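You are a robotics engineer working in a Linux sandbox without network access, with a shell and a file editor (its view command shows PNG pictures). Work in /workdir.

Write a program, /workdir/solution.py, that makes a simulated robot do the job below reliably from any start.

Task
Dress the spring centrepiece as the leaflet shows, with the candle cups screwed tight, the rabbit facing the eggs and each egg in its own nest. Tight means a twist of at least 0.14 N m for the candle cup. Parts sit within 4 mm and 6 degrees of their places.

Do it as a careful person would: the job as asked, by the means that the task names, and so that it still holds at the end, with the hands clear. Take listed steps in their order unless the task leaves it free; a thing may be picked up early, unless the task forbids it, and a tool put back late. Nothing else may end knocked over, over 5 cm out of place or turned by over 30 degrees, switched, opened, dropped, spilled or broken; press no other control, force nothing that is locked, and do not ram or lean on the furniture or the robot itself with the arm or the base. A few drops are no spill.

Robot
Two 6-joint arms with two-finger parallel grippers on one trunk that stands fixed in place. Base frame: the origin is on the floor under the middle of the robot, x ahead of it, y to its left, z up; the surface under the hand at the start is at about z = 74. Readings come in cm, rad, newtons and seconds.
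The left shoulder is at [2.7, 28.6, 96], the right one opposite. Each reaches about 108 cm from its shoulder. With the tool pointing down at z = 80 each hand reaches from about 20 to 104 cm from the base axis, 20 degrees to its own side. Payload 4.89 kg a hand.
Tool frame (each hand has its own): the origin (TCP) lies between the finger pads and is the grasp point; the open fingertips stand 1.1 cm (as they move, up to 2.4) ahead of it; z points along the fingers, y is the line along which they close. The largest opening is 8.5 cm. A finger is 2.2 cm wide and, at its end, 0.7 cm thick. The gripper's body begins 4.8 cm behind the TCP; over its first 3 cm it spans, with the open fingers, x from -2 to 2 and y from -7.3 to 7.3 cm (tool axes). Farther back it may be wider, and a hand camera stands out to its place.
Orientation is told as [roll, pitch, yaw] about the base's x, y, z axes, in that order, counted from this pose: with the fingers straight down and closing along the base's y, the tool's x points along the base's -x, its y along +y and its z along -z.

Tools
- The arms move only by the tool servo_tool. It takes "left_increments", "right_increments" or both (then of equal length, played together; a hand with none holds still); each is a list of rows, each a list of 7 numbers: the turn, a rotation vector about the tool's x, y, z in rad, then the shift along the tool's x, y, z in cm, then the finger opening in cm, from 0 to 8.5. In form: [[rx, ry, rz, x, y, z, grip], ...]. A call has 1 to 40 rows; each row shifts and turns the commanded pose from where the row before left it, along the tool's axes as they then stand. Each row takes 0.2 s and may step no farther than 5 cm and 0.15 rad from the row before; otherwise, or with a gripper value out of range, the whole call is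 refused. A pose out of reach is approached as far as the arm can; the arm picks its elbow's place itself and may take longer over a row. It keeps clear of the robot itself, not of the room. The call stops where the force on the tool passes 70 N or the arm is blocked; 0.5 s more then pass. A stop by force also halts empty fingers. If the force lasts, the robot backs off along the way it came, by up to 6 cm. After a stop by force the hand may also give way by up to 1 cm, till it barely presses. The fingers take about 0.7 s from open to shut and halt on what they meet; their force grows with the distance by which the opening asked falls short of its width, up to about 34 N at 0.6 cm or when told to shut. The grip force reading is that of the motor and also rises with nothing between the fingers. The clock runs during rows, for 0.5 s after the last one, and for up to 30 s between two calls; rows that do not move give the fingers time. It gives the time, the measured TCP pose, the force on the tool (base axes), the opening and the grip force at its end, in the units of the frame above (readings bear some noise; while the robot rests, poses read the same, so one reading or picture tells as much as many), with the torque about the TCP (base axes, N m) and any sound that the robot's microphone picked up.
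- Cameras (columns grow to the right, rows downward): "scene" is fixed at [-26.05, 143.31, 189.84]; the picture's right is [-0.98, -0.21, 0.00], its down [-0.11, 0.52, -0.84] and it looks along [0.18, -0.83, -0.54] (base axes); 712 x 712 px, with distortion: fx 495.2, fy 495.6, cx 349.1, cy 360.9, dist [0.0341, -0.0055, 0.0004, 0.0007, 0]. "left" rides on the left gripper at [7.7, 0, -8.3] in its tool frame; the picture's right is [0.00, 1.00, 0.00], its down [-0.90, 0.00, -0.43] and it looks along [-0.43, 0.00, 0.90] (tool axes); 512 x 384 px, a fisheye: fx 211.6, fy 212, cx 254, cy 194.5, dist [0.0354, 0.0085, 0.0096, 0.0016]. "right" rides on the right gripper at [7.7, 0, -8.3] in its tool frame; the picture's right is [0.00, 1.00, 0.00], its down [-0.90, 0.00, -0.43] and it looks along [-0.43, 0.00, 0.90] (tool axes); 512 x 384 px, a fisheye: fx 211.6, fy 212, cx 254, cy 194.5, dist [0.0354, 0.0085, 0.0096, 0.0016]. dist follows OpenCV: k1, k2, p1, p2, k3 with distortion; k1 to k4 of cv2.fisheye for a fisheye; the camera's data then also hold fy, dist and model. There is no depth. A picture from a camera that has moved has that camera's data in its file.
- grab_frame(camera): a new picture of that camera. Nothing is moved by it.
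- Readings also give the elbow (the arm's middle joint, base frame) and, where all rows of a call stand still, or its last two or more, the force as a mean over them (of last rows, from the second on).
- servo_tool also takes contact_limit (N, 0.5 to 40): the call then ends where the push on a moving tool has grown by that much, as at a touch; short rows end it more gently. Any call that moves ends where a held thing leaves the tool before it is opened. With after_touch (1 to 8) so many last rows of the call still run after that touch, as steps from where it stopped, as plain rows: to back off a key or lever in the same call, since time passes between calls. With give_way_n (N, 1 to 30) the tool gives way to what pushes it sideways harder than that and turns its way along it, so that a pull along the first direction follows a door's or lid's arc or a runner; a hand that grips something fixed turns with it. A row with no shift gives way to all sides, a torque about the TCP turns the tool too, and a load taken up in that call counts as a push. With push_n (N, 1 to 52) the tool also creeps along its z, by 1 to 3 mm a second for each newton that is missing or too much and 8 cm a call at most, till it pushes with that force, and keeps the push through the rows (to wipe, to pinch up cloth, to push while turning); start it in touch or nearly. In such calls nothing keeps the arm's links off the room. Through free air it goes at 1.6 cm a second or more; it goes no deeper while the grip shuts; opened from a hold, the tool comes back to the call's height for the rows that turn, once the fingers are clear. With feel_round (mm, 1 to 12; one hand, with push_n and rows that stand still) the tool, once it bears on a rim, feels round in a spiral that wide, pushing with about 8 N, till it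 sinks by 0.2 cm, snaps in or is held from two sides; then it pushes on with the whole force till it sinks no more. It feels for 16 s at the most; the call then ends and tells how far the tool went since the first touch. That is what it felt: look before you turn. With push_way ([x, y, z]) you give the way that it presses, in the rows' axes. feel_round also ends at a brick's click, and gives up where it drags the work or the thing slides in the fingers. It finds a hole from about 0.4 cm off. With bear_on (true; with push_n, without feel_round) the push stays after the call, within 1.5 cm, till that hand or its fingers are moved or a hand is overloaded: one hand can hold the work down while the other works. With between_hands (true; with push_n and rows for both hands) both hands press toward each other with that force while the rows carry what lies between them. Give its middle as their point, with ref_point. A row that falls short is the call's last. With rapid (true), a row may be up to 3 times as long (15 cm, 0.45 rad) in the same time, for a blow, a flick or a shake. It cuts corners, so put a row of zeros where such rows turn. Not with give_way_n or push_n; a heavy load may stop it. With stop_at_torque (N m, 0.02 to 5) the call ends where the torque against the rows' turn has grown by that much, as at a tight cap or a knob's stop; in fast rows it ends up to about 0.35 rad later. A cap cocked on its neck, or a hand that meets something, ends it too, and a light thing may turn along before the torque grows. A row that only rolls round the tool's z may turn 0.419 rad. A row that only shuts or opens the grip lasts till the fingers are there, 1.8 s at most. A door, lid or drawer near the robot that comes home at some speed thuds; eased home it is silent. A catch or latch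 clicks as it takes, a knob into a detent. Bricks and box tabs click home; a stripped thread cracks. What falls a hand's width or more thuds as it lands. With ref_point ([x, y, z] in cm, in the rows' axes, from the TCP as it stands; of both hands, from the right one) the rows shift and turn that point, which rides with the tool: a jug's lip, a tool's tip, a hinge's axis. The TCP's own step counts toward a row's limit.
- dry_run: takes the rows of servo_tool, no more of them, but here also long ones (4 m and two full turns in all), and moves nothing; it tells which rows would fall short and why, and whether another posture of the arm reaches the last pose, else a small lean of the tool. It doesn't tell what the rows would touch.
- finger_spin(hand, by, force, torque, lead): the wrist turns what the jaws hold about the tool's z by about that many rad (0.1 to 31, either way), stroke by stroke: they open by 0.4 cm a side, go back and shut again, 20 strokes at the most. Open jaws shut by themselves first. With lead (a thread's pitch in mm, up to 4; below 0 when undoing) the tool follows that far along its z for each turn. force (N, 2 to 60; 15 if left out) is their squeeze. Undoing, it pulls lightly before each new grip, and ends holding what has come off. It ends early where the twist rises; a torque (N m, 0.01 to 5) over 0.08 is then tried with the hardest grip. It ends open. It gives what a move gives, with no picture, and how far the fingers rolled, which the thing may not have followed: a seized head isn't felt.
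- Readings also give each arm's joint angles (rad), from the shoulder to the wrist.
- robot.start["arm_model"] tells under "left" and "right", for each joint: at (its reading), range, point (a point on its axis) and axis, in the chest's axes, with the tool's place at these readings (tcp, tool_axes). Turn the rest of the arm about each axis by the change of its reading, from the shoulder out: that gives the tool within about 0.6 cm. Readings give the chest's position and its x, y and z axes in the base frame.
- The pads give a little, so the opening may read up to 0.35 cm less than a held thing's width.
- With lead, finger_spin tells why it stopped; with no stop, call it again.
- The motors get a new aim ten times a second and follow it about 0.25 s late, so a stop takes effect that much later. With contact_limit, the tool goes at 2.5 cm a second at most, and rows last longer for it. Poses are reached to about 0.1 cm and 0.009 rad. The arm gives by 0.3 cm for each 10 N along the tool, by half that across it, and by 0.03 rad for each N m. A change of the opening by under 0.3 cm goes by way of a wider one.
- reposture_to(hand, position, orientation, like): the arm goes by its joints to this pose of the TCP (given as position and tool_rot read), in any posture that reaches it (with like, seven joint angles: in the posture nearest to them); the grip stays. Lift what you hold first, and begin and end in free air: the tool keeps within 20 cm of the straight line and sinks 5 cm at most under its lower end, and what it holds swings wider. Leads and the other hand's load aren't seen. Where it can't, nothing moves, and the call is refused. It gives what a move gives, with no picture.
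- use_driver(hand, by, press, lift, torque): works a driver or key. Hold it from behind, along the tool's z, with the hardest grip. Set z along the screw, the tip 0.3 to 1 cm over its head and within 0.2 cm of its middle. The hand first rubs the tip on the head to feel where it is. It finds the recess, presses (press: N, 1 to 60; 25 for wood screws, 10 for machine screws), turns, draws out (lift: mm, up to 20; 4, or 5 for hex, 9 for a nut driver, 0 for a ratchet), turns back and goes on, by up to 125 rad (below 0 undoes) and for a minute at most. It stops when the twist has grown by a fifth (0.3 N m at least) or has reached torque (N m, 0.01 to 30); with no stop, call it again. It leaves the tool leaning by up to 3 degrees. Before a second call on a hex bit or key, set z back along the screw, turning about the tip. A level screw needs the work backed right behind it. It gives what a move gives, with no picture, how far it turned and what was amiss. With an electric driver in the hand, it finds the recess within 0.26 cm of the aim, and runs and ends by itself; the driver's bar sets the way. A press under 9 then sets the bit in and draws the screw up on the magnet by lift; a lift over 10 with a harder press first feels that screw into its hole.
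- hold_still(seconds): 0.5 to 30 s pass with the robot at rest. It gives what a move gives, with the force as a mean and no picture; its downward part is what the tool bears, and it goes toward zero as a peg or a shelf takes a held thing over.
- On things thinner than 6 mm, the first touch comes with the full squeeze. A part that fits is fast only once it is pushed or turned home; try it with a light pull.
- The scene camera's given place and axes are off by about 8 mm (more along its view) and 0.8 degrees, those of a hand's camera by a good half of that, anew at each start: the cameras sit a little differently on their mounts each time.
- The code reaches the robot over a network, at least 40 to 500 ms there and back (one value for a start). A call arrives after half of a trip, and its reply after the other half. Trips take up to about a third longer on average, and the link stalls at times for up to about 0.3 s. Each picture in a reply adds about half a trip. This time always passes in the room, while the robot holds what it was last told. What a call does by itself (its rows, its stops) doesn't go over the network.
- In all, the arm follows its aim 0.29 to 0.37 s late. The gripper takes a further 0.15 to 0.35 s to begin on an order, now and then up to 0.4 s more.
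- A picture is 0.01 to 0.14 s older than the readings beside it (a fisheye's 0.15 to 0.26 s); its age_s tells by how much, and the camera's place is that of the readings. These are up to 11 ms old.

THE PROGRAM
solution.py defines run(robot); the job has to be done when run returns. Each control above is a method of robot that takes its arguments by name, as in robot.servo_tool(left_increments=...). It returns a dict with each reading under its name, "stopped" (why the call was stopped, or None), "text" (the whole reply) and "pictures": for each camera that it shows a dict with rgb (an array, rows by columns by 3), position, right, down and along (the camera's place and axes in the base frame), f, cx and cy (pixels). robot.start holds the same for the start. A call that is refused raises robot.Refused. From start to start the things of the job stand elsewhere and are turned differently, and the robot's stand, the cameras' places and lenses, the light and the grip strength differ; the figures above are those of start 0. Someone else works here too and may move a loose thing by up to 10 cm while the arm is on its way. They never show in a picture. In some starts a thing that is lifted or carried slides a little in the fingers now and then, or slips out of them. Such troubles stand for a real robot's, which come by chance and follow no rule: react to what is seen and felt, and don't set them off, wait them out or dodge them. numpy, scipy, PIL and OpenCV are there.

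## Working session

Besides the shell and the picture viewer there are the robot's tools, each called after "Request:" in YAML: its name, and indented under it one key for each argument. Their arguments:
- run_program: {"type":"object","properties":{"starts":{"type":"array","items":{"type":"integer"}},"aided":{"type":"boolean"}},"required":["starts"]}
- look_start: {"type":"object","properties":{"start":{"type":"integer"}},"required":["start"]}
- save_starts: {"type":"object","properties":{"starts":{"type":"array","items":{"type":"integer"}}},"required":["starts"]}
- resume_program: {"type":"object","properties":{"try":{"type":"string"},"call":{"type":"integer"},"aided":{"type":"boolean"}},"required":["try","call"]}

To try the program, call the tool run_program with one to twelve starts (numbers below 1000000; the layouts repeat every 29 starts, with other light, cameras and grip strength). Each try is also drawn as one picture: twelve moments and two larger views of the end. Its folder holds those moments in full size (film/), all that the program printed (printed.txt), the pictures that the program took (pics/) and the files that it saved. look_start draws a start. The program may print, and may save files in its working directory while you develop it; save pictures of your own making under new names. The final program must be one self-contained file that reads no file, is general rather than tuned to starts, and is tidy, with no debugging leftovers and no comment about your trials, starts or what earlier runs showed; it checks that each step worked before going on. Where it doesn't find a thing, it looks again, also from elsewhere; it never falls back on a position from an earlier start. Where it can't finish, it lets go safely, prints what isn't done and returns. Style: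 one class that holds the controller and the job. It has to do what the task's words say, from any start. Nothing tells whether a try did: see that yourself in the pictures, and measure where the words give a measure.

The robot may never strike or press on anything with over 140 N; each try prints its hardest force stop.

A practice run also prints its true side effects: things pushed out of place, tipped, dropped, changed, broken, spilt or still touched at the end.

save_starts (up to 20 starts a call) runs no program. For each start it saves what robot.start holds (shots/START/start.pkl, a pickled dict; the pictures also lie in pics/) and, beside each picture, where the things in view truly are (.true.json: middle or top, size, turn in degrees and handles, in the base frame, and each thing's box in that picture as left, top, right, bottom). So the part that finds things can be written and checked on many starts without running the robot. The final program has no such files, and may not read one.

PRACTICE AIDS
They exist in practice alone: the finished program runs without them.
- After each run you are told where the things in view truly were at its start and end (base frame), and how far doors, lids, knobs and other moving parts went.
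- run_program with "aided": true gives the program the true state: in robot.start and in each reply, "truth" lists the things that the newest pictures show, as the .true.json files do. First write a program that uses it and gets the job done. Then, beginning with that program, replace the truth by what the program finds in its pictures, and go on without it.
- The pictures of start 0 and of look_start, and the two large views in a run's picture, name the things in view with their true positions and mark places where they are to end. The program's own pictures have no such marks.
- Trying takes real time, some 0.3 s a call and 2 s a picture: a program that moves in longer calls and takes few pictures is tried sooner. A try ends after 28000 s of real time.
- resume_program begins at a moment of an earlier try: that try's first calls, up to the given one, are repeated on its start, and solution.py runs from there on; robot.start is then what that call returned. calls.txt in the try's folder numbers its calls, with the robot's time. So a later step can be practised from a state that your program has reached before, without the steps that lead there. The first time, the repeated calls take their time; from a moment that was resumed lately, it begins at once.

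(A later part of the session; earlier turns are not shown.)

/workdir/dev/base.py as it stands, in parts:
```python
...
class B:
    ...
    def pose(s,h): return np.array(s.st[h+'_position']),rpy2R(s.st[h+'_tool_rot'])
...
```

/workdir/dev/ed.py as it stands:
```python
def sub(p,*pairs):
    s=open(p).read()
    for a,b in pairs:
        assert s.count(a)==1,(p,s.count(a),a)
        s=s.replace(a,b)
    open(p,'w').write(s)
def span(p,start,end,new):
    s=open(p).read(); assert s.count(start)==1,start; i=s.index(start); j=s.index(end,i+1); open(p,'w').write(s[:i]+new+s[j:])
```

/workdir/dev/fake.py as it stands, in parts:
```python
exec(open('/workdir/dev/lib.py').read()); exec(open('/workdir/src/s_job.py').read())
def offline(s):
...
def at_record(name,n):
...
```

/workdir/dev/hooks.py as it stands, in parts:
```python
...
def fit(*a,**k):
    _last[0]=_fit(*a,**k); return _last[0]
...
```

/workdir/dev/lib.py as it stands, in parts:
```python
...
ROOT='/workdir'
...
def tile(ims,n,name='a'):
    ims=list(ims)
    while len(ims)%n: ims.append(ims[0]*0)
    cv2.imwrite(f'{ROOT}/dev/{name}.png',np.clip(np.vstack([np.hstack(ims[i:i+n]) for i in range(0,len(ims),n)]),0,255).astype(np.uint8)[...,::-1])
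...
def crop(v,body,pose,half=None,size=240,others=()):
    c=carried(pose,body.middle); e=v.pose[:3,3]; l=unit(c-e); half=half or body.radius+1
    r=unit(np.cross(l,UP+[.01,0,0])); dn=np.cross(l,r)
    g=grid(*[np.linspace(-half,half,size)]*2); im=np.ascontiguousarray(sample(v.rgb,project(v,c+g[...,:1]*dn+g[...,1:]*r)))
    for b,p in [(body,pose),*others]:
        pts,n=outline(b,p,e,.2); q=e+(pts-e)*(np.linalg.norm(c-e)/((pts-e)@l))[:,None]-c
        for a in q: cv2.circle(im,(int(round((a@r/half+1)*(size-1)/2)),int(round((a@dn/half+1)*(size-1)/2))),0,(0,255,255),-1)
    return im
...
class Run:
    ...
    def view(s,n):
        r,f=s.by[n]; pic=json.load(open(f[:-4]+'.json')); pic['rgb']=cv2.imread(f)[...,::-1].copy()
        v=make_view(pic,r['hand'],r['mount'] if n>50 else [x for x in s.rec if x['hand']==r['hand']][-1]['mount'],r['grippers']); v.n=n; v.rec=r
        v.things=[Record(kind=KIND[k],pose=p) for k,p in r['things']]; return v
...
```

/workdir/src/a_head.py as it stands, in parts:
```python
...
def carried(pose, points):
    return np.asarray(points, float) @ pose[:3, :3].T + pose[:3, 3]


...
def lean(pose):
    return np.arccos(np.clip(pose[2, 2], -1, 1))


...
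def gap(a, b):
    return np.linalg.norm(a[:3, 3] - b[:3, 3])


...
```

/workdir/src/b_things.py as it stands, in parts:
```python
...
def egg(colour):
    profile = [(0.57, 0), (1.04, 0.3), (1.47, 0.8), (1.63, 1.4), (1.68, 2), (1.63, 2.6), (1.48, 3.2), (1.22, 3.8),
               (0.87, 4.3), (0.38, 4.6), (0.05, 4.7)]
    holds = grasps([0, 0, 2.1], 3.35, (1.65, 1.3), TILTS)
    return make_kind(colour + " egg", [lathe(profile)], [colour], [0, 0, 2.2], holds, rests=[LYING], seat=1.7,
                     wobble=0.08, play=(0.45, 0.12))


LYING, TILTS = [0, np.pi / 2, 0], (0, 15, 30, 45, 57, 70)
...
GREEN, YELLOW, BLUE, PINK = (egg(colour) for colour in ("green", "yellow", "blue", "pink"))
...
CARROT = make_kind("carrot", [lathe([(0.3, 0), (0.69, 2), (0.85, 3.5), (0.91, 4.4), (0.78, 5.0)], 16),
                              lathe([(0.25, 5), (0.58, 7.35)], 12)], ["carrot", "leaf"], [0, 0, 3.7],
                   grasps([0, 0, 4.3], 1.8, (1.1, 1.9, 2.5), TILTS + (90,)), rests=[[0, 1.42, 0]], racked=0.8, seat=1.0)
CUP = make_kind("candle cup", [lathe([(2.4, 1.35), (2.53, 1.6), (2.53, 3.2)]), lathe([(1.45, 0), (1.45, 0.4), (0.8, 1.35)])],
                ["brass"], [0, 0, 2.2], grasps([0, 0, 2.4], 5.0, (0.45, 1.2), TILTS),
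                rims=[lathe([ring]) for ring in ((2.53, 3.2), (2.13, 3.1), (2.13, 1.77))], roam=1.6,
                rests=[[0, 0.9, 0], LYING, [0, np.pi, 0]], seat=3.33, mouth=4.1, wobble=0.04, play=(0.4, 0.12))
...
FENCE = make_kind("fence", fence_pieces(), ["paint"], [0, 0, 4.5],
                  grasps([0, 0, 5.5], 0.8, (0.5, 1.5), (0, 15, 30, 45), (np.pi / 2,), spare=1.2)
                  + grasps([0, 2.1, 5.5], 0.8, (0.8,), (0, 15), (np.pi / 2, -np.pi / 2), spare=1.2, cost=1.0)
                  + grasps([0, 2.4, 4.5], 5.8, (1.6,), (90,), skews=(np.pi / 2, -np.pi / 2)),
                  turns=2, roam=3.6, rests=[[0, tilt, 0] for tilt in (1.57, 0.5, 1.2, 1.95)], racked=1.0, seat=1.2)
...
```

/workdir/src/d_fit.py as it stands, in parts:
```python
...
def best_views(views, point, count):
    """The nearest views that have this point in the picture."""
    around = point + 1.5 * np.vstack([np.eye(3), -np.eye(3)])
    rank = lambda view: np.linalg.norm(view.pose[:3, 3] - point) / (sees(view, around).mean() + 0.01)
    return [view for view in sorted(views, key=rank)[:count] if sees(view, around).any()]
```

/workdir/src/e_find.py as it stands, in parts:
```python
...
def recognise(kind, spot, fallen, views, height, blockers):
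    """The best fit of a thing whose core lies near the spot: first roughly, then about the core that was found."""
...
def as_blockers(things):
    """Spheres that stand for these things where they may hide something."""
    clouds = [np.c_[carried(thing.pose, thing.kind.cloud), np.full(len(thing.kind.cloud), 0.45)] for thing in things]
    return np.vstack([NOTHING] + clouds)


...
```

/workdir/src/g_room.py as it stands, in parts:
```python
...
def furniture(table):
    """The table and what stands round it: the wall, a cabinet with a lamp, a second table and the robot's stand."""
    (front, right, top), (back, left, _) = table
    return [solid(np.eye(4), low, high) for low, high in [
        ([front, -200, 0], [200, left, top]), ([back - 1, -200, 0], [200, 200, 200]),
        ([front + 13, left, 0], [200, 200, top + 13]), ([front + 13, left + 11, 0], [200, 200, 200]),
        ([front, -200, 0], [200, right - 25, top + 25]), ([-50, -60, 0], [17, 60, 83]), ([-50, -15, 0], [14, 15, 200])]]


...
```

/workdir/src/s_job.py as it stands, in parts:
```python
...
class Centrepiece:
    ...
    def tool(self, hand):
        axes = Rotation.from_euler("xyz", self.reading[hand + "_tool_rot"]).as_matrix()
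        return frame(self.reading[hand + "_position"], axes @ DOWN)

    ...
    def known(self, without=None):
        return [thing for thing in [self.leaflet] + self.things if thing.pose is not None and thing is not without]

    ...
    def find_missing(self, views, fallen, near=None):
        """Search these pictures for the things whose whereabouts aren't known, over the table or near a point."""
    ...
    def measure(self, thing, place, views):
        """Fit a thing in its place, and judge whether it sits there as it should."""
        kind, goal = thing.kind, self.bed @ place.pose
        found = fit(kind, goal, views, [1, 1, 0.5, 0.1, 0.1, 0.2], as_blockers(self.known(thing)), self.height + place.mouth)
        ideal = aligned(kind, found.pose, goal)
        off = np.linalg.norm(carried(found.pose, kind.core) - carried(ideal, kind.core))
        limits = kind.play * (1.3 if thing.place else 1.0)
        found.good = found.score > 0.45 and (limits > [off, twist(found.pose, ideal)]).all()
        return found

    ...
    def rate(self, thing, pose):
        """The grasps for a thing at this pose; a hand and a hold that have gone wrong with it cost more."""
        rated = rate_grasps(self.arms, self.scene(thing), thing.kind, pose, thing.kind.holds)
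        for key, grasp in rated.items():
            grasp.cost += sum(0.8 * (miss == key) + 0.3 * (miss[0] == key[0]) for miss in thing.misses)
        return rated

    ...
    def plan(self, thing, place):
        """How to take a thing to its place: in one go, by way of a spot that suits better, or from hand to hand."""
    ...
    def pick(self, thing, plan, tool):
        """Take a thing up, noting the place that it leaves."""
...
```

View /workdir/runs/020_start24/film/04_345s.png

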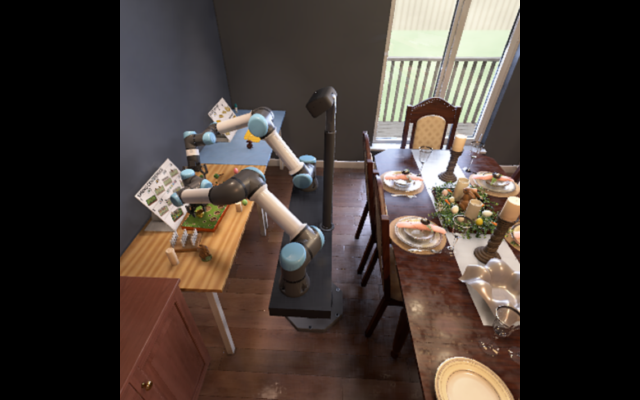

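```bash
cd /workdir && python dev/odd.py runs/020_start21 runs/020_start22 runs/020_start25 runs/020_start26 | cut -c1-200; sed -n 262,272p runs/020_start24/log.txt | cut -c1-200
```

```text
===== runs/020_start21
[78 253] PLAN candle cup [55.04 12.37 73.99] lean 0 left [2.4 7.8 3.33] cost 0.9 tilt 0 0 room 2.0 2.0
     [102 318] inspect candle cup FAILED 0.57/1.9 [-0.55 0.12 0.07] [-4.3 -2.8 -0. ]
     [113 338] inspect candle cup FAILED 0.75/3.0 [-0.62 0.21 -0.06] [-0.2 0.3 -0. ]
     [113 338] TROUBLE fill RuntimeError("the candle cup doesn't sit right")
[164 545] PLAN fence [69.79 21.07 74.99] lean 1 left [7.88 0. 1.2 ] cost 1.6 tilt 15 15 room 1.8 2.0
     [172 564] DROP fence [71.59 17.12 86.42] rel bed [-2.41 22.58 12.43]
     [173 570] lose fence [82.11 -5.25 79.37]
     [173 570] TROUBLE fill RuntimeError('the fence slipped out of the fingers')
[173 570] PLAN fence [75.31 21.06 74.99] lean 0 left [7.88 0. 1.2 ] cost 1.7 tilt 15 15 room 1.6 2.0
     [177 579] servo_tool left {'contact_limit': 6}  the force on the tool changed by as much as was asked [-1.7, 0.1, -0.3] 2.98 [75.11 21.28 83.06]
     [178 581] TROUBLE fill RuntimeError('the fingers missed the fence')
[178 581] PLAN fence [75.23 20.59 74.99] lean 0 right [7.88 0. 1.2 ] cost 2.1 tilt 15 15 room 1.5 2.0
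     [183 593] servo_tool right {'contact_limit': 6}  the force on the tool changed by as much as was asked [-2.3, 1.4, 1.3] 2.89 [75.26 20.45 82.92]
     [184 594] TROUBLE fill RuntimeError('the fingers missed the fence')
[184 594] PLAN fence [75.24 21.05 74.99] lean 0 left [7.88 0. 1.2 ] cost 2.5 tilt 15 15 room 1.4 2.0
     [189 605] servo_tool left {'contact_limit': 6}  the force on the tool changed by as much as was asked [-0.6, 0.8, 0.6] 2.95 [75.33 20.45 82.86]
     [190 606] TROUBLE fill RuntimeError('the fingers missed the fence')
[190 606] PLAN fence [75.28 21.06 74.99] lean 1 right [7.88 0. 1.2 ] cost 3.3 tilt 15 15 room 1.4 2.0
     [194 617] lose fence [75.28 21.06 74.99]
     [205 640] SEARCH fence [82.12 -5.25 83.87] (array([75.94, 21.11, 79.49]), 2)
     [205 640] SEARCH fence [75.32 21.05 79.49] (array([72.81, 18. , 78. ]), 72)
     [205 640] near 0.45 [-2.51 -3.05 -1.49] [ 2.9 71.1 2.6] AGAIN
[223 695] PLAN fence [68.54 18.07 76.58] lean 72 right [ 7.88 11. 1.2 ] cost 0.0 tilt 19 19 room 0.6 0.6
     [227 706] near 0.57 [-0.08 0.17 -0.67] [1.6 7.7 0.2] AGAIN
[227 706] PLAN fence [68.3 18.25 76.49] lean 79 right [ 7.88 11. 1.2 ] cost 0.0 tilt 11 11 room 0.1 0.1
     [230 710] near 0.58 [ 0.01 0.06 -0.44] [-2.9 10.4 0.8] AGAIN
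[230 710] PLAN fence [68.24 18.23 76.87] lean 90 left [ 7.88 11. 1.2 ] cost 0.0 tilt 1 1 room 0.6 0.6
     [237 728] HAND OVER from left
     [250 758] HAND OVER done 0.79 [-0.8, -0.3, -0.3] [-0.5, 0.1, 0.1]
[286 837] PLAN carrot [ 62.91 -28.47 74.79] lean 0 right [-2. 12.2 1. ] cost 1.0 tilt 0 0 room 2.0 1.3
     [294 864] DROP carrot [67.91 -9.78 81.41] rel bed [-6.32 -4.29 7.42]
     [295 868] lose carrot [72.22 6.75 79.33]
     [295 868] TROUBLE fill RuntimeError('the carrot slipped out of the fingers')
[329 943] PLAN carrot [ 78.51 -28.9 74.79] lean 0 right [-2.81 -6.25 1. ] cost 1.0 tilt 0 0 room 2.0 1.4
     [357 994] SEARCH carrot [72.23 6.78 83.03] (array([68.01, -5.49, 77.67]), 81)
[357 994] PLAN carrot [68.35 -9.12 77.08] lean 81 left [ -2. -12.2 1. ] cost 6.8 tilt 24 57 room 1.1 2.0
     [364 1011] TROUBLE fill RuntimeError('the fingers missed the carrot')
[406 1124] PLAN boxwood ball [ 73.97 -50.73 75.45] lean 88 right [ 3.49 -14.9 1. ] cost 4.2 tilt 43 45 room 0.9 1.4
     [424 1168] servo_tool right {'push_n': 8, 'give_way_n': 2} None [0.7, 0.7, 8.2] 3.58 [ 77.15 -19.89 81.91]
[447 1216] PLAN boxwood ball [ 78.52 -42.8 75.67] lean 95 right [-6.6 14.9 1. ] cost 6.4 tilt 40 55 room 0.4 2.0
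     [450 1223] near 0.49 [-0.35 0. -0.29] [ 4.6 1.1 -3.7] AGAIN
[450 1223] PLAN boxwood ball [ 78.55 -42.8 75.86] lean 99 right RELAY [ 3.46 -37.29 1.85] cost 8.6 tilt 9 0 room 0.5 2.0
     [461 1244] held 0.82/1.2 [0.05 0.31 0.46] [-6.3 0. 1. ] bed [0. 0.]
[557 1454] PLAN pink egg [ 56.82 -16.09 73.99] lean 0 right [-6.6 9.39 1.7 ] cost 1.3 tilt 0 0 room 2.0 1.0
     [565 1473] DROP pink egg [66.52 2.14 83.67] rel bed [-7.57 7.65 9.68]
     [566 1476] lose pink egg [67.63 3.82 79.62]
     [566 1476] TROUBLE fill RuntimeError('the pink egg slipped out of the fingers')
     [576 1490] SEARCH pink egg [67.63 3.82 81.82] (array([66.54, 2.15, 79.04]), 4)
[594 1524] PLAN short candle [81.08 19.16 73.99] lean 0 left [ 2.4 -7.8 4.67] cost 2.0 tilt 15 15 room 2.0 0.8
     [608 1559] servo_tool left {'push_n': 8, 'give_way_n': 2} None [-0.6, 1.0, 7.6] 4.0 [ 76.66 -13.11 83.44]
===== runs/020_start22
[103 408] PLAN fence [62.27 20.78 75. ] lean 0 right [ 7.88 -11. 1.2 ] cost 1.3 tilt 0 0 room 1.9 1.5
     [120 448] held 0.80/1.1 [-0. 0.1 -0.54] [ 0. 0. -0.] bed [-0. -0.]
[127 478] PLAN fence [67.76 20.06 75. ] lean 0 left [7.88 0. 1.2 ] cost 1.3 tilt 0 0 room 2.0 2.0
     [135 497] DROP fence [68.93 15.8 86.21] rel bed [ 0.96 23.05 12.22]
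     [136 503] lose fence [75.17 -7.49 79.54]
     [136 503] TROUBLE fill RuntimeError('the fence slipped out of the fingers')
[136 503] PLAN fence [73.19 19.27 74.99] lean 1 left [7.88 0. 1.2 ] cost 1.4 tilt 1 0 room 2.0 2.0
     [163 552] SEARCH fence [75.14 -7.49 84.04] (array([65.33, 15.76, 77.27]), 90)
[163 552] PLAN fence [69.73 16.74 77.24] lean 90 right [ 7.88 11. 1.2 ] cost 0.0 tilt 2 2 room 1.8 1.8
     [170 598] HAND OVER from right
     [183 629] HAND OVER done 0.79 [0.1, 0.6, 0.1] [-0.3, 0.6, 0.1]
[214 693] PLAN carrot [ 62.24 -31.65 74.79] lean 0 right [-2. 12.2 1. ] cost 0.9 tilt 0 0 room 2.0 1.3
     [222 721] DROP carrot [ 55.21 -11.78 79.87] rel bed [-12.02 -4.84 5.87]
     [223 725] lose carrot [65.81 4.91 79.37]
     [223 725] TROUBLE fill RuntimeError('the carrot slipped out of the fingers')
[257 803] PLAN carrot [ 72.62 -31.52 74.79] lean 0 right [-2.81 -6.25 1. ] cost 1.0 tilt 0 0 room 1.3 1.4
     [284 855] SEARCH carrot [65.8 4.93 83.07] (array([ 55.2 , -11.95, 77.75]), 3)
[361 1038] PLAN boxwood ball [ 82.3 -37. 75.77] lean 89 right [ -6.6 -14.9 1. ] cost 5.5 tilt 19 70 room 1.4 2.0
     [379 1100] lower FAILED [0.15 0.11 1.93] [-0.7, 2.7, 8.4]
     [385 1126] lower FAILED [-0.19 -0.07 1.74] [-0.2, -1.5, 8.6]
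     [391 1151] lower FAILED [-0.02 0.18 1.82] [-0.1, 0.5, 8.7]
[420 1216] PLAN yellow egg [ 77.76 -48.35 73.99] lean 0 right [-6.6 -3.12 1.7 ] cost 1.0 tilt 0 0 room 2.0 1.2
     [432 1244] held 0.75/0.8 [-0.12 0.02 -0.09] [ 0.6 -9.6 0. ] bed [0. 0.]
[443 1262] PLAN blue egg [ 47.32 -14. 73.99] lean 0 right [-6.6 3.12 1.7 ] cost 0.9 tilt 0 0 room 2.0 1.2
     [451 1282] DROP blue egg [60.95 -3.93 83.66] rel bed [-6.49 3.11 9.66]
     [452 1285] lose blue egg [61.03 -4.05 79.41]
     [452 1285] TROUBLE fill RuntimeError('the blue egg slipped out of the fingers')
     [463 1303] SEARCH blue egg [61.02 -4.05 81.61] (array([60.5 , -3.55, 78.09]), 28)
[518 1431] PLAN tall candle [67.63 44.66 73.99] lean 0 left [2.4 7.8 4.67] cost 1.1 tilt 15 15 room 2.0 2.0
     [531 1466] servo_tool left {'push_n': 8, 'give_way_n': 2} None [0.8, -1.4, 8.8] 3.99 [69.94 0.6 86.77]
===== runs/020_start25
[126 484] PLAN fence [70.07 21.46 74.97] lean 0 left [7.88 0. 1.2 ] cost 1.3 tilt 0 0 room 1.9 2.0
     [134 506] DROP fence [71.5 15.1 84.51] rel bed [ 1.09 22.53 10.54]
     [135 512] lose fence [76.64 -7.84 79.57]
     [135 512] TROUBLE fill RuntimeError('the fence slipped out of the fingers')
[135 512] PLAN fence [75.34 23.12 74.97] lean 1 left [7.88 0. 1.2 ] cost 1.4 tilt 1 0 room 2.0 2.0
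     [168 580] SEARCH fence [76.66 -7.81 84.07] (array([67.91, 14.99, 77.23]), 88)
[168 580] PLAN fence [71.37 17.86 77.05] lean 88 right [ 7.88 11. 1.2 ] cost 0.0 tilt 3 3 room 1.3 1.3
     [175 632] HAND OVER from right
     [188 669] HAND OVER done 0.82 [-0.1, 0.5, -0.7] [0.6, 0.2, -0.2]
[223 756] PLAN carrot [ 60.3 -30.84 74.77] lean 0 right [-2. 12.2 1. ] cost 0.9 tilt 0 0 room 2.0 1.3
     [231 785] DROP carrot [56.25 -9.56 79.83] rel bed [-12.37 -3.12 5.86]
     [232 790] lose carrot [67.5 4.9 79.29]
     [232 790] TROUBLE fill RuntimeError('the carrot slipped out of the fingers')
[266 873] PLAN carrot [ 70.72 -30.48 74.77] lean 0 right [-2.81 -6.25 1. ] cost 0.9 tilt 0 0 room 1.6 1.4
     [293 930] SEARCH carrot [67.49 4.94 82.99] (array([56.34, -9.76, 77.8 ]), 1)
[376 1143] PLAN boxwood ball [ 90.21 -38.14 75.41] lean 87 right [ -6.6 -14.9 1. ] cost 3.3 tilt 42 45 room 1.2 1.5
     [395 1204] servo_tool right {'push_n': 8, 'give_way_n': 2} None [-0.7, -0.2, 9.2] 3.53 [ 61.37 -22.3 82.32]
[454 1334] PLAN pink egg [49.45 1.79 73.97] lean 0 left [-6.6 9.39 1.7 ] cost 1.3 tilt 0 0 room 2.0 1.0
     [462 1359] DROP pink egg [62.93 2.49 83.63] rel bed [-6.56 9.36 9.66]
     [463 1363] lose pink egg [62.91 2.53 79.51]
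     [463 1363] TROUBLE fill RuntimeError('the pink egg slipped out of the fingers')
     [473 1379] SEARCH pink egg [62.91 2.53 81.71] (array([62.47, 2.6 , 77.95]), 118)
     [473 1379] TROUBLE fill LookupError('no grasp takes the pink egg to its place')
===== runs/020_start26
[128 463] PLAN fence [63.72 17.67 75.03] lean 1 left [7.88 0. 1.2 ] cost 1.2 tilt 1 0 room 1.9 2.0
     [136 482] DROP fence [64.42 11.25 84.77] rel bed [ 4.53 23.47 10.74]
     [137 487] lose fence [ 67.28 -12.09 79.59]
     [137 487] TROUBLE fill RuntimeError('the fence slipped out of the fingers')
[137 487] PLAN fence [69.17 18.48 75.03] lean 0 left [7.88 0. 1.2 ] cost 1.2 tilt 0 0 room 2.0 2.0
     [169 545] SEARCH fence [ 67.23 -12.11 84.09] None
     [193 614] SEARCH fence [ 67.23 -12.11 84.09] (array([65.37, 12.46, 79.53]), 1)
[193 614] PLAN fence [65.31 12.48 75.03] lean 1 right [ 7.88 11. 1.2 ] cost 1.3 tilt 1 0 room 2.0 1.5
     [205 670] held 0.76/1.0 [0. 0.35 0.38] [15. -1.5 -0.3] bed [-0.02 0.02]
[223 704] PLAN rabbit [43.22 26.14 74.03] lean 0 left [2.18 0. 2.03] cost 1.3 tilt 0 0 room 2.0 2.0
     [247 769] inspect rabbit FAILED 0.59/1.5 [-0.09 -0.09 0.08] [-0. 0.8 3. ]
     [259 794] inspect rabbit FAILED 0.57/2.2 [ 0. -0.06 0.02] [-0.3 -0.5 3.2]
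     [259 794] TROUBLE fill RuntimeError("the rabbit doesn't sit right")
[281 838] PLAN carrot [ 49.1 -36.03 74.83] lean 0 right [-2. 12.2 1. ] cost 0.7 tilt 0 0 room 2.0 1.3
     [289 860] DROP carrot [ 53.97 -14.9 83. ] rel bed [-5.14 -2.99 8.97]
     [290 864] lose carrot [57.56 0.17 79.73]
     [290 864] TROUBLE fill RuntimeError('the carrot slipped out of the fingers')
[324 940] PLAN carrot [ 64.68 -35.89 74.83] lean 0 right [-2.81 -6.25 1. ] cost 0.7 tilt 0 0 room 2.0 1.4
     [351 989] SEARCH carrot [57.54 0.18 83.43] (array([ 54.48, -12.08, 77.77]), 81)
[351 989] PLAN carrot [ 52.35 -15.05 77.2 ] lean 81 left [ -2. -12.2 1. ] cost 9.4 tilt 38 45 room 0.3 1.4
     [359 1017] TROUBLE fill RuntimeError('the fingers missed the carrot')
[359 1017] PLAN carrot [ 52.35 -15. 77.27] lean 81 right [ -2. -12.2 1. ] cost 9.3 tilt 18 70 room 0.6 1.9
     [368 1043] TROUBLE fill RuntimeError('the fingers missed the carrot')
[368 1043] PLAN carrot [ 52.64 -15.2 78.02] lean 90 left RELAY [-21.4 20.5 0.38] cost 12.7 tilt 15 9 room 0.7 1.2
     [372 1052] near 0.48 [-0.27 -0.59 0.09] [-0.3 0.2 0.2] AGAIN
[372 1052] PLAN carrot [ 52.38 -15.8 78.13] lean 90 left RELAY [-21.4 20.5 0.38] cost 12.1 tilt 15 9 room 0.9 1.2
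[390 1095] PLAN carrot [38.39 8.77 74.46] lean 83 right [ -2. -12.2 1. ] cost 7.4 tilt 26 57 room 1.5 2.0
     [398 1115] TROUBLE fill RuntimeError('the fingers missed the carrot')
[503 1375] PLAN boxwood ball [ 44.95 -51.61 76.05] lean 91 right [ -6.6 -14.9 1. ] cost 3.1 tilt 46 45 room 1.8 1.7
     [507 1387] lose boxwood ball [ 44.95 -51.61 76.05]
     [516 1407] SEARCH boxwood ball [ 41.79 -56.47 75.98] (array([ 40.65, -55.85, 75.8 ]), 89)
     [516 1407] near 0.20 [-1.13 0.62 -0.18] [ -1.7 1.3 -14.4] AGAIN
[594 1591] PLAN pink egg [ 37.89 -34.05 74.03] lean 0 left [-6.6 9.39 1.7 ] cost 1.4 tilt 0 0 room 2.0 1.0
     [602 1616] DROP pink egg [52.19 -4.49 83.65] rel bed [-7.24 7.36 9.62]
     [603 1620] lose pink egg [52.87 -2.88 79.67]
     [603 1620] TROUBLE fill RuntimeError('the pink egg slipped out of the fingers')
     [612 1635] SEARCH pink egg [52.86 -2.86 81.87] (array([52.08, -4.54, 79.15]), 6)
[612 1635] PLAN pink egg [51.86 -4.57 76.96] lean 6 right [-6.6 9.39 1.7 ] cost 1.7 tilt 6 0 room 1.0 1.0
     [624 1670] held 0.58/1.1 [-0.07 0.27 -0.59] [-0. 0. 0.] bed [0. 0.]
[757 2071]    servo_tool right {'contact_limit': 6} stopped in row 17 (right hand): the force on the tool changed by as much as was asked; the commanded pose now lies on the row's line, as far along a
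[758 2073] TROUBLE fill RuntimeError('the fingers missed the pink egg')
[758 2073] PLAN pink egg [63.92 -8.09 78.27] lean 94 left RELAY [-18.82  18.2    0.  ] cost 28.0 tilt 24 70 room -0.2 2.0 cpu 270
[762 2088]   near 0.73 [-0.03 -0.    0.01] [-0.9 -0.7 -0.8] 
[765 2097]   width 3.31 3.31
[771 2112]   held 0.86/1.1 [ 0.25 -0.13  0.07] [-0. -0. -0.] bed [0. 0.] 
[772 2118]   lower True [ 0.02 -0.05  0.09] [-0.1, 0.6, 1.3]
[777 2123] PLAN pink egg [50.83  3.57 73.97] lean 0 left  [-6.6   9.39  1.7 ] cost 1.3 tilt 0 0 room 2.0 1.0 cpu 274
[780 2131] TROUBLE fill RuntimeError("the left hand didn't get where it was sent (it fell short)")
[780 2131] PLAN pink egg [50.83  3.57 73.97] lean 0 left  [-6.6   9.39  1.7 ] cost 3.1 tilt 15 15 room 2.0 0.6 cpu 275
[783 2139]   near 0.86 [ 0.03 -0.01  0.  ] [ 0.  0. -0.] 
```

```bash
cd /workdir && python - <<'E'
exec(open('dev/ed.py').read())
sub('src/g_room.py',("([-50, -15, 0], [14, 15, 200])","([-50, -6, 0], [4, 6, 200])"))
sub('src/s_job.py',("""        kind, goal = thing.kind, self.bed @ place.pose
        found = fit(kind, goal, views, [1, 1, 0.5, 0.1, 0.1, 0.2], as_blockers(self.known(thing)), self.height + place.mouth)
""","""        kind, goal, blockers = thing.kind, self.bed @ place.pose, as_blockers(self.known(thing))
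        fitted = lambda pose: fit(kind, pose, views, [1, 1, 0.5, 0.1, 0.1, 0.2], blockers, self.height + place.mouth)
        found = fitted(goal)
        if found.score < 0.75:
            tipped = fitted(recognise(kind, carried(goal, kind.core), True, views, self.height, blockers).pose)
            found = tipped if tipped.merit > 1.25 * max(found.merit, 0) + 2 else found
"""))
sub('src/b_things.py',("""[0, 0, 2.2], holds, rests=[LYING], seat=1.7,
                     wobble=0.08""","""[0, 0, 2.2], holds, rests=[LYING, [0, 1.0, 0]],
                     seat=1.7, wobble=0.08"""))
E
cat > dev/t_review.py <<'E'
exec(open('/workdir/dev/fake.py').read())
import re
for name in sys.argv[1:]:
    L=open(f'{ROOT}/runs/{name}/log.txt').read(); m=re.findall(r'\[(\d+) \d+\] REVIEW',L)
    if not m: continue
    R=Run(name); ns=[r['n'] for r in R.rec if r['n']>int(m[0])][:6]
    c=at_record(name,ns[-1]); vs=[R.view(n) for n in ns]; t0=time.time(); out=[]
    for p in c.places:
        if p.kind is CUP: continue
        t=min((t for t in c.things if t.kind is p.kind and t.pose is not None),key=lambda t:gap(t.pose,c.bed@p.pose))
        if gap(t.pose,c.bed@p.pose)>1: continue
        t.place=p; f=c.measure(t,p,best_views(vs,carried(t.pose,t.kind.core),4))
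        if not f.good or f.score<.6: out.append((p.kind.name,bool(f.good),round(float(f.score),2),round(np.degrees(lean(f.pose)))))
    print(name,out,'%.0fs'%(time.time()-t0),flush=True)
E
nproc; ls runs | grep -E '^0(15|16|17|20)_' | xargs -P4 -n4 timeout 560 python dev/t_review.py
```

```text
2
016_start2 [] 45s
017_start15 [] 54s
016_start0 [('boxwood ball', False, 0.72, 38), ('pink egg', True, 0.6, 4)] 56s
016_start8 [] 70s
016_start5 [] 52s
016_start12 [] 51s
016_start9 [] 42s
017_start16 [('boxwood ball', False, 0.61, 45)] 65s
016_start6 [] 52s
017_start19 [('carrot', True, 0.57, 1)] 51s
017_start13 [] 66s
017_start17 [] 65s
016_start7 [('carrot', True, 0.6, 2)] 50s
017_start20 [('carrot', True, 0.6, 3)] 52s
017_start14 [('carrot', True, 0.59, 2)] 52s
017_start18 [] 51s
020_start23 [('yellow egg', False, 0.84, 63)] 40s
020_start21 [] 32s
020_start24 [('blue egg', False, 0.89, 67)] 29s
020_start22 [] 27s
020_start25 [('boxwood ball', False, 0.66, 46)] 33s
020_start26 [('carrot', True, 0.59, 3)] 21s
```

```bash
cd /workdir && python - <<'E'
exec(open('dev/ed.py').read())
sub('src/s_job.py',("if found.score < 0.75:","if found.score < 0.75 and not kind.racked:"))
E
cat > /tmp/v.py <<'E'
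exec(open('/workdir/dev/fake.py').read())
ims=[]
for name,n,ms in(('020_start21',357,(360,367)),('020_start26',351,(354,362,371)),('020_start26',390,(393,401)),('020_start23',282,(285,))):
    R=Run(name); rs=[r['n'] for r in R.rec if n<r['n']<n+24]; c=at_record(name,rs[0])
    p=c.places[9]; t=[t for t in c.things if t.kind is CARROT and t.pose is not None and lean(t.pose)>.5][0]
    pl=c.plan(t,p); print(name,rs,'hold',pl.hold.tool[:3,3],np.linalg.norm(pl.hold.tool[:3,3]-pl.hold.point),'room',pl.pick.room,t.pose[:3,3])
    for m in rs[:3]:
        v=R.view(m); t=[t for t in v.things if t.kind is CARROT and lean(t.pose)>.5]
        if t: ims.append(crop(v,CARROT,t[0].pose,half=6,size=250))
tile(ims,6)
E
python /tmp/v.py; sed -n '/^\[357 /,/^\[380 /p' runs/020_start21/log.txt | head -14 | cut -c1-170; sed -n '/^\[351 /,/^\[420 /p' runs/020_start26/log.txt | head -30 | cut -c1-170
```

```text
020_start21 [360, 368, 375, 376] hold [1.79 0.   4.95] 1.9 room 0.9093685124152858 [68.35 -9.12 77.08]
020_start26 [355, 364, 372] hold [2.35 0.   5.16] 2.5 room 0.5403970347424405 [ 52.35 -15.05  77.2 ]
020_start26 [394, 401, 409, 410] hold [2.1  0.   5.66] 2.5 room 1.4594649603226468 [38.39  8.77 74.46]
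020_start23 [286, 289, 292, 295, 298, 305] hold [1.79 0.   4.95] 1.9 room 1.108931791625932 [60.38 -1.41 74.3 ]
[357 994] SEARCH carrot [72.23  6.78 83.03] (array([68.01, -5.49, 77.67]), 81)
[357 994] PLAN carrot [68.35 -9.12 77.08] lean 81 left  [ -2.  -12.2   1. ] cost 6.8 tilt 24 57 room 1.1 2.0 cpu 146
[360 1001]   near 0.72 [0.03 0.   0.03] [-0.9  0.  -0.6] 
[364 1011] TROUBLE fill RuntimeError('the fingers missed the carrot')
[364 1011] PLAN carrot [68.34 -9.13 77.17] lean 82 right  [ -2.  -12.2   1. ] cost 7.1 tilt 12 70 room 0.9 1.3 cpu 147
[368 1022]   near 0.63 [ 0.08 -0.38  0.17] [-1.1 -0.4  2. ] 
[371 1030]   width 1.75 1.75
[376 1041]   held 0.72/1.1 [-0.02  0.25 -0.2 ] [-0. -0.  0.] bed [-0.03 -0.  ] 
[377 1047]   lower True [-0.02 -0.04 -0.02] [-0.6, 1.1, 1.6]
[382 1052]   inspect carrot True 0.69/1.5 [ 0.02 -0.04 -0.02] [-0.3 -0.   0. ]
[382 1052] PLAN boxwood ball [ 55.79 -41.66  75.54] lean 89 right  [ 3.49 14.9   1.  ] cost 3.7 tilt 44 45 room 1.0 1.4 cpu 152
[385 1061]   near 0.81 [-0.01 -0.01  0.15] [-1.  -1.9  0. ] 
[388 1068]   width 3.55 3.55
[394 1088]   held 0.76/1.0 [-0.16 -0.01  0.07] [-1.3  1.3  0. ] bed [0. 0.] 
[351 989] SEARCH carrot [57.54  0.18 83.43] (array([ 54.48, -12.08,  77.77]), 81)
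[351 989] PLAN carrot [ 52.35 -15.05  77.2 ] lean 81 left  [ -2.  -12.2   1. ] cost 9.4 tilt 38 45 room 0.3 1.4 cpu 249
[355 1006]   near 0.68 [0.01 0.05 0.07] [-0.   0.  -0.1] 
[359 1017] TROUBLE fill RuntimeError('the fingers missed the carrot')
[359 1017] PLAN carrot [ 52.35 -15.    77.27] lean 81 right  [ -2.  -12.2   1. ] cost 9.3 tilt 18 70 room 0.6 1.9 cpu 252
[364 1033]   near 0.41 [ 0.23 -0.11  0.21] [-6.9  4.7  1.5] 
[368 1043] TROUBLE fill RuntimeError('the fingers missed the carrot')
[368 1043] PLAN carrot [ 52.64 -15.2   78.02] lean 90 left RELAY [-21.4   20.5    0.38] cost 12.7 tilt 15 9 room 0.7 1.2 cpu 254
[372 1052]   near 0.48 [-0.27 -0.59  0.09] [-0.3  0.2  0.2] AGAIN
[372 1052] PLAN carrot [ 52.38 -15.8   78.13] lean 90 left RELAY [-21.4   20.5    0.38] cost 12.1 tilt 15 9 room 0.9 1.2 cpu 257
[375 1058]   near 0.46 [-0.05 -0.04  0.06] [-1.   0.7 -0.2] 
[378 1066]   width 1.72 1.72
[384 1086]   held 0.65/1.1 [ 0.06 -0.01 -0.15] [-0. -0. -0.] bed [0. 0.] 
[385 1090]   lower True [ 0.11 -0.02  0.21] [0.2, 0.3, 0.9]
[390 1095] PLAN carrot [38.39  8.77 74.46] lean 83 right  [ -2.  -12.2   1. ] cost 7.4 tilt 26 57 room 1.5 2.0 cpu 260
[394 1105]   near 0.77 [-0.01 -0.    0.  ] [-0.2 -0.1 -0. ] 
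[398 1115] TROUBLE fill RuntimeError('the fingers missed the carrot')
[398 1115] PLAN carrot [38.38  8.77 74.44] lean 83 right  [ -2.  -12.2   1. ] cost 8.1 tilt 13 70 room 0.8 1.3 cpu 263
[401 1121]   near 0.58 [-0.1   0.41 -0.09] [-0.1 -0.1  0. ] 
[404 1129]   width 1.77 1.77
[410 1147]   held 0.68/1.2 [-0.01  0.01  0.07] [ 0.2 -1.3  0. ] bed [-0.03  0.03] 
[411 1153]   lower True [ 0.02  0.03 -0.03] [-0.2, 0.7, 1.4]
[416 1158]   inspect carrot True 0.69/1.6 [-0.04 -0.   -0.03] [-0.5 -0.3 -0. ]
[416 1158] PLAN boxwood ball [ 60.95 -48.8   75.84] lean 92 right  [ 3.49 14.9   1.  ] cost 4.1 tilt 47 45 room 1.5 1.3 cpu 268
[419 1166]   near 0.82 [-0.    0.01  0.06] [-3.8  1.6 -0.1] 
[422 1174]   width 3.54 3.54
[429 1196]   held 0.65/1.3 [-0.12  0.    0.12] [-2.   2.1 -0. ] bed [ 0. -0.] 
[430 1201]   lower FAILED [-0.07 -0.06  1.59] [1.3, -0.3, -1.3]
[434 1204]   held 0.68/1.2 [-0.01 -0.   -0.01] [ 0.  0. -0.] bed [ 0. -0.] 
[436 1228]    servo_tool right {'push_n': 8, 'feel_round': 3.0} None [-3.2, -2.0, 8.7] 3.54  [62.01  1.88 81.86] 
```

View /workdir/dev/a.png

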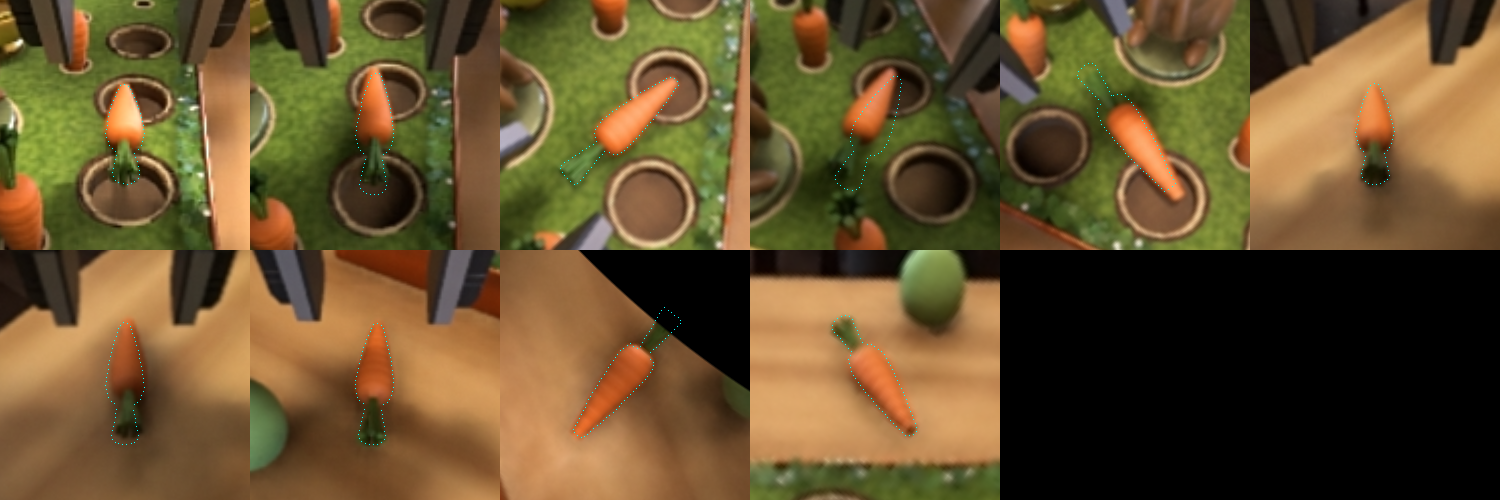

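```bash
cd /workdir && python - <<'E'
exec(open('dev/ed.py').read())
sub('src/b_things.py',("(1.1, 1.9, 2.5), TILTS + (90,)","(1.1, 1.9, 2.15), TILTS + (90,)"))
E
cat > /tmp/v.py <<'E'
exec(open('/workdir/dev/fake.py').read())
ims=[]
name='020_start25'; R=Run(name); ns=[r['n'] for r in R.rec if 463<r['n']<=473]; c=at_record(name,ns[-1]); vs=[R.view(n) for n in ns]
t=[t for t in c.things if t.kind is PINK][0]; c.find_missing(vs,True,np.array([62.9,2.5,77])); print(t.pose[:3,3],np.degrees(lean(t.pose)))
ims+=[crop(v,PINK,t.pose,half=5,size=250) for v in vs]
for p in c.places[:17]: p.done=True
print({k:(round(g.cost,1),round(g.room,1)) for k,g in c.rate(t,t.pose).items()})
try: p=c.plan(t,c.places[17]); print(p.cost,p.place is c.places[17])
except LookupError as e: print(e)
name='020_start23'; R=Run(name); ns=[r['n'] for r in R.rec if 163<r['n']<=174 or 286<r['n']<=295]; print(ns)
for n in ns:
    v=R.view(n); v2=R.view(179 if 179 in R.by else min(k for k in R.by if k>174))
    t=[t for t in v2.things if t.kind is FENCE and lean(t.pose)>.3][0]; ims.append(crop(v,FENCE,t.pose,half=10,size=250))
tile(ims,6)
E
python /tmp/v.py
```

```text
[63.9   2.16 76.44] 45.46578213564746
{('left', np.int64(7)): (np.float64(23.0), np.float64(-0.3)), ('left', np.int64(8)): (np.float64(6.5), np.float64(0.2)), ('left', np.int64(9)): (np.float64(20.3), np.float64(-0.3)), ('left', np.int64(10)): (np.float64(11.5), np.float64(0.0)), ('left', np.int64(20)): (np.float64(25.2), np.float64(-0.4)), ('left', np.int64(21)): (np.float64(21.3), np.float64(-0.3)), ('right', np.int64(0)): (np.float64(11.9), np.float64(0.0)), ('right', np.int64(1)): (np.float64(20.8), np.float64(-0.3)), ('right', np.int64(2)): (np.float64(6.8), np.float64(0.2)), ('right', np.int64(3)): (np.float64(23.3), np.float64(-0.3)),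 ('right', np.int64(5)): (np.float64(21.9), np.float64(-0.3)), ('right', np.int64(6)): (np.float64(18.3), np.float64(-0.1)), ('right', np.int64(7)): (np.float64(23.1), np.float64(-0.3)), ('right', np.int64(8)): (np.float64(6.5), np.float64(0.2)), ('right', np.int64(9)): (np.float64(20.4), np.float64(-0.3)), ('right', np.int64(10)): (np.float64(11.5), np.float64(0.0)), ('right', np.int64(11)): (np.float64(21.7), np.float64(-0.3)), ('right', np.int64(12)): (np.float64(25.7), np.float64(-0.4)), ('right', np.int64(20)): (np.float64(25.3), np.float64(-0.4)), ('right', np.int64(21)): (np.float64(21.3), np.float64(-0.3))}
10.92798770057738 False
[164, 167, 170, 174, 289, 292, 295]
```

View /workdir/dev/a.png

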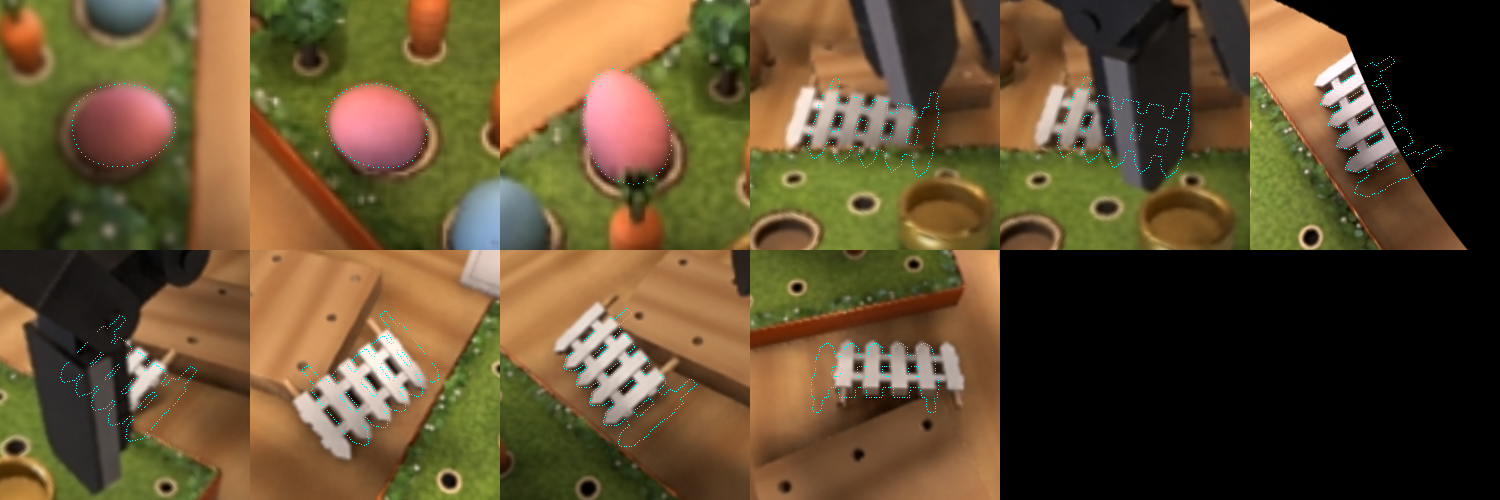

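```bash
cd /workdir && sed -n '1,/^\[140 /p' runs/020_start21/log.txt | head -36 | cut -c1-230; grep -h "feel_round" runs/0{16,17,20}_*/log.txt | wc -l; for k in "candle cup" fence rabbit carrot ball egg candle; do echo "$k: $(cat runs/0{16,17,20}_*/log.txt | awk -v k="$k" '/PLAN/{on=index($0,k" [")>0; if(on)n++} on&&/lower FAILED/{f++} on&&/feel_round/{r++} END{print n,f,r}')"; done
```

```text
[50 78] bed [74.67 -5.67 73.99] -0.65 missing [] cpu 37
[50 78] PLAN candle cup [58.22 -2.3  73.99] lean 0 right  [ 2.4  -7.8   3.33] cost 1.0 tilt 0 0 room 2.0 2.0 cpu 39
[53 112]   near 0.68 [-0.01  0.01 -0.  ] [0. 0. 0.] 
[56 122]   width 5.0 5.0
[61 130]   held 0.72/0.8 [ 0.13  0.07 -0.15] [-0.  0. -0.] bed [-0.02  0.02] 
[62 136]   lower FAILED [0.03 0.05 0.4 ] [-0.1, 0.0, -1.2]
[66 139]   held 0.72/0.8 [-0.09 -0.02  0.09] [ 0.  0. -0.] bed [-0.   -0.01] 
[67 146]   lower True [-0.03 -0.   -0.05] [-0.3, 0.7, 0.3]
[72 151]   inspect candle cup True 0.67/1.9 [-0.    0.   -0.08] [0.9 2.  0. ]
[75 226]    finger_spin right {'hand': 'right', 'by': 24, 'force': 15, 'torque': 0.2, 'lead': np.float64(1.2)} None [-0.3, 0.1, 0.0] 7.4 18.326 [ 76.95 -13.53  80.14] 
[76 250]    finger_spin right {'hand': 'right', 'by': 24, 'force': 15, 'torque': 0.2, 'lead': np.float64(1.2)} the twist at the wrist rose to the torque asked for [-0.6, 0.1, -0.1] 7.4 0.332 [ 76.92 -13.52  80.19] 
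[78 253] PLAN candle cup [55.04 12.37 73.99] lean 0 left  [2.4  7.8  3.33] cost 0.9 tilt 0 0 room 2.0 2.0 cpu 48
[81 258]   near 0.71 [ 0.   -0.01 -0.  ] [ 0. -0. -0.] 
[84 268]   width 4.93 4.93
[90 278]   held 0.79/0.9 [ 0.1  -0.02 -0.16] [ 2.2 -1.3 -0. ] bed [ 0.03 -0.  ] 
[91 285]   lower FAILED [ 0.03 -0.01  0.43] [0.6, -0.3, -0.3]
[95 288]   held 0.80/0.9 [0.01 0.02 0.  ] [-0.  0.  0.] bed [-0.02 -0.01] 
[97 313]    servo_tool left {'push_n': 8, 'feel_round': 3.0} None [6.0, -5.9, -2.7] 4.93  [76.59  2.38 80.14] 
[97 313]   lower True [-0.49  0.3  -0.13] [6.0, -5.9, -2.7]
[102 318]   inspect candle cup FAILED 0.57/1.9 [-0.55  0.12  0.07] [-4.3 -2.8 -0. ]
[113 338]   inspect candle cup FAILED 0.75/3.0 [-0.62  0.21 -0.06] [-0.2  0.3 -0. ]
[113 338] TROUBLE fill RuntimeError("the candle cup doesn't sit right")
[113 338] PLAN candle cup [76.52  2.32 77.25] lean 0 left  [2.4  7.8  3.33] cost 1.1 tilt 0 0 room 2.0 2.0 cpu 58
[116 346]   near 0.62 [ 0.29 -0.07 -0.59] [ 0.3 -4.7  0. ] 
[119 356]   width 4.95 4.95
[124 361]   held 0.57/1.0 [ 0.4  -0.09  0.06] [-1.2  2.2 -0. ] bed [-0.44  0.21] 
[129 374]   held 0.60/1.2 [-0.3   0.17  0.26] [0. 0. 0.] bed [-0.02  0.01] 
[130 386]   lower FAILED [-0.04 -0.07  0.5 ] [-0.3, 0.1, 0.6]
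[134 389]   held 0.65/1.1 [-0.19  0.07  0.16] [ 2.8 -0.5 -0. ] bed [ 0.   -0.02] 
[135 396]   lower True [ 0.1  -0.05 -0.14] [3.5, -0.5, -0.6]
[140 401]   inspect candle cup True 0.75/1.9 [-0.03  0.07 -0.02] [-0.8  1.   0. ]
83
candle cup: 51 33 18
fence: 83 45 21
rabbit: 24 11 5
carrot: 115  
ball: 207 84 35
egg: 100  
candle: 46 11 4
```

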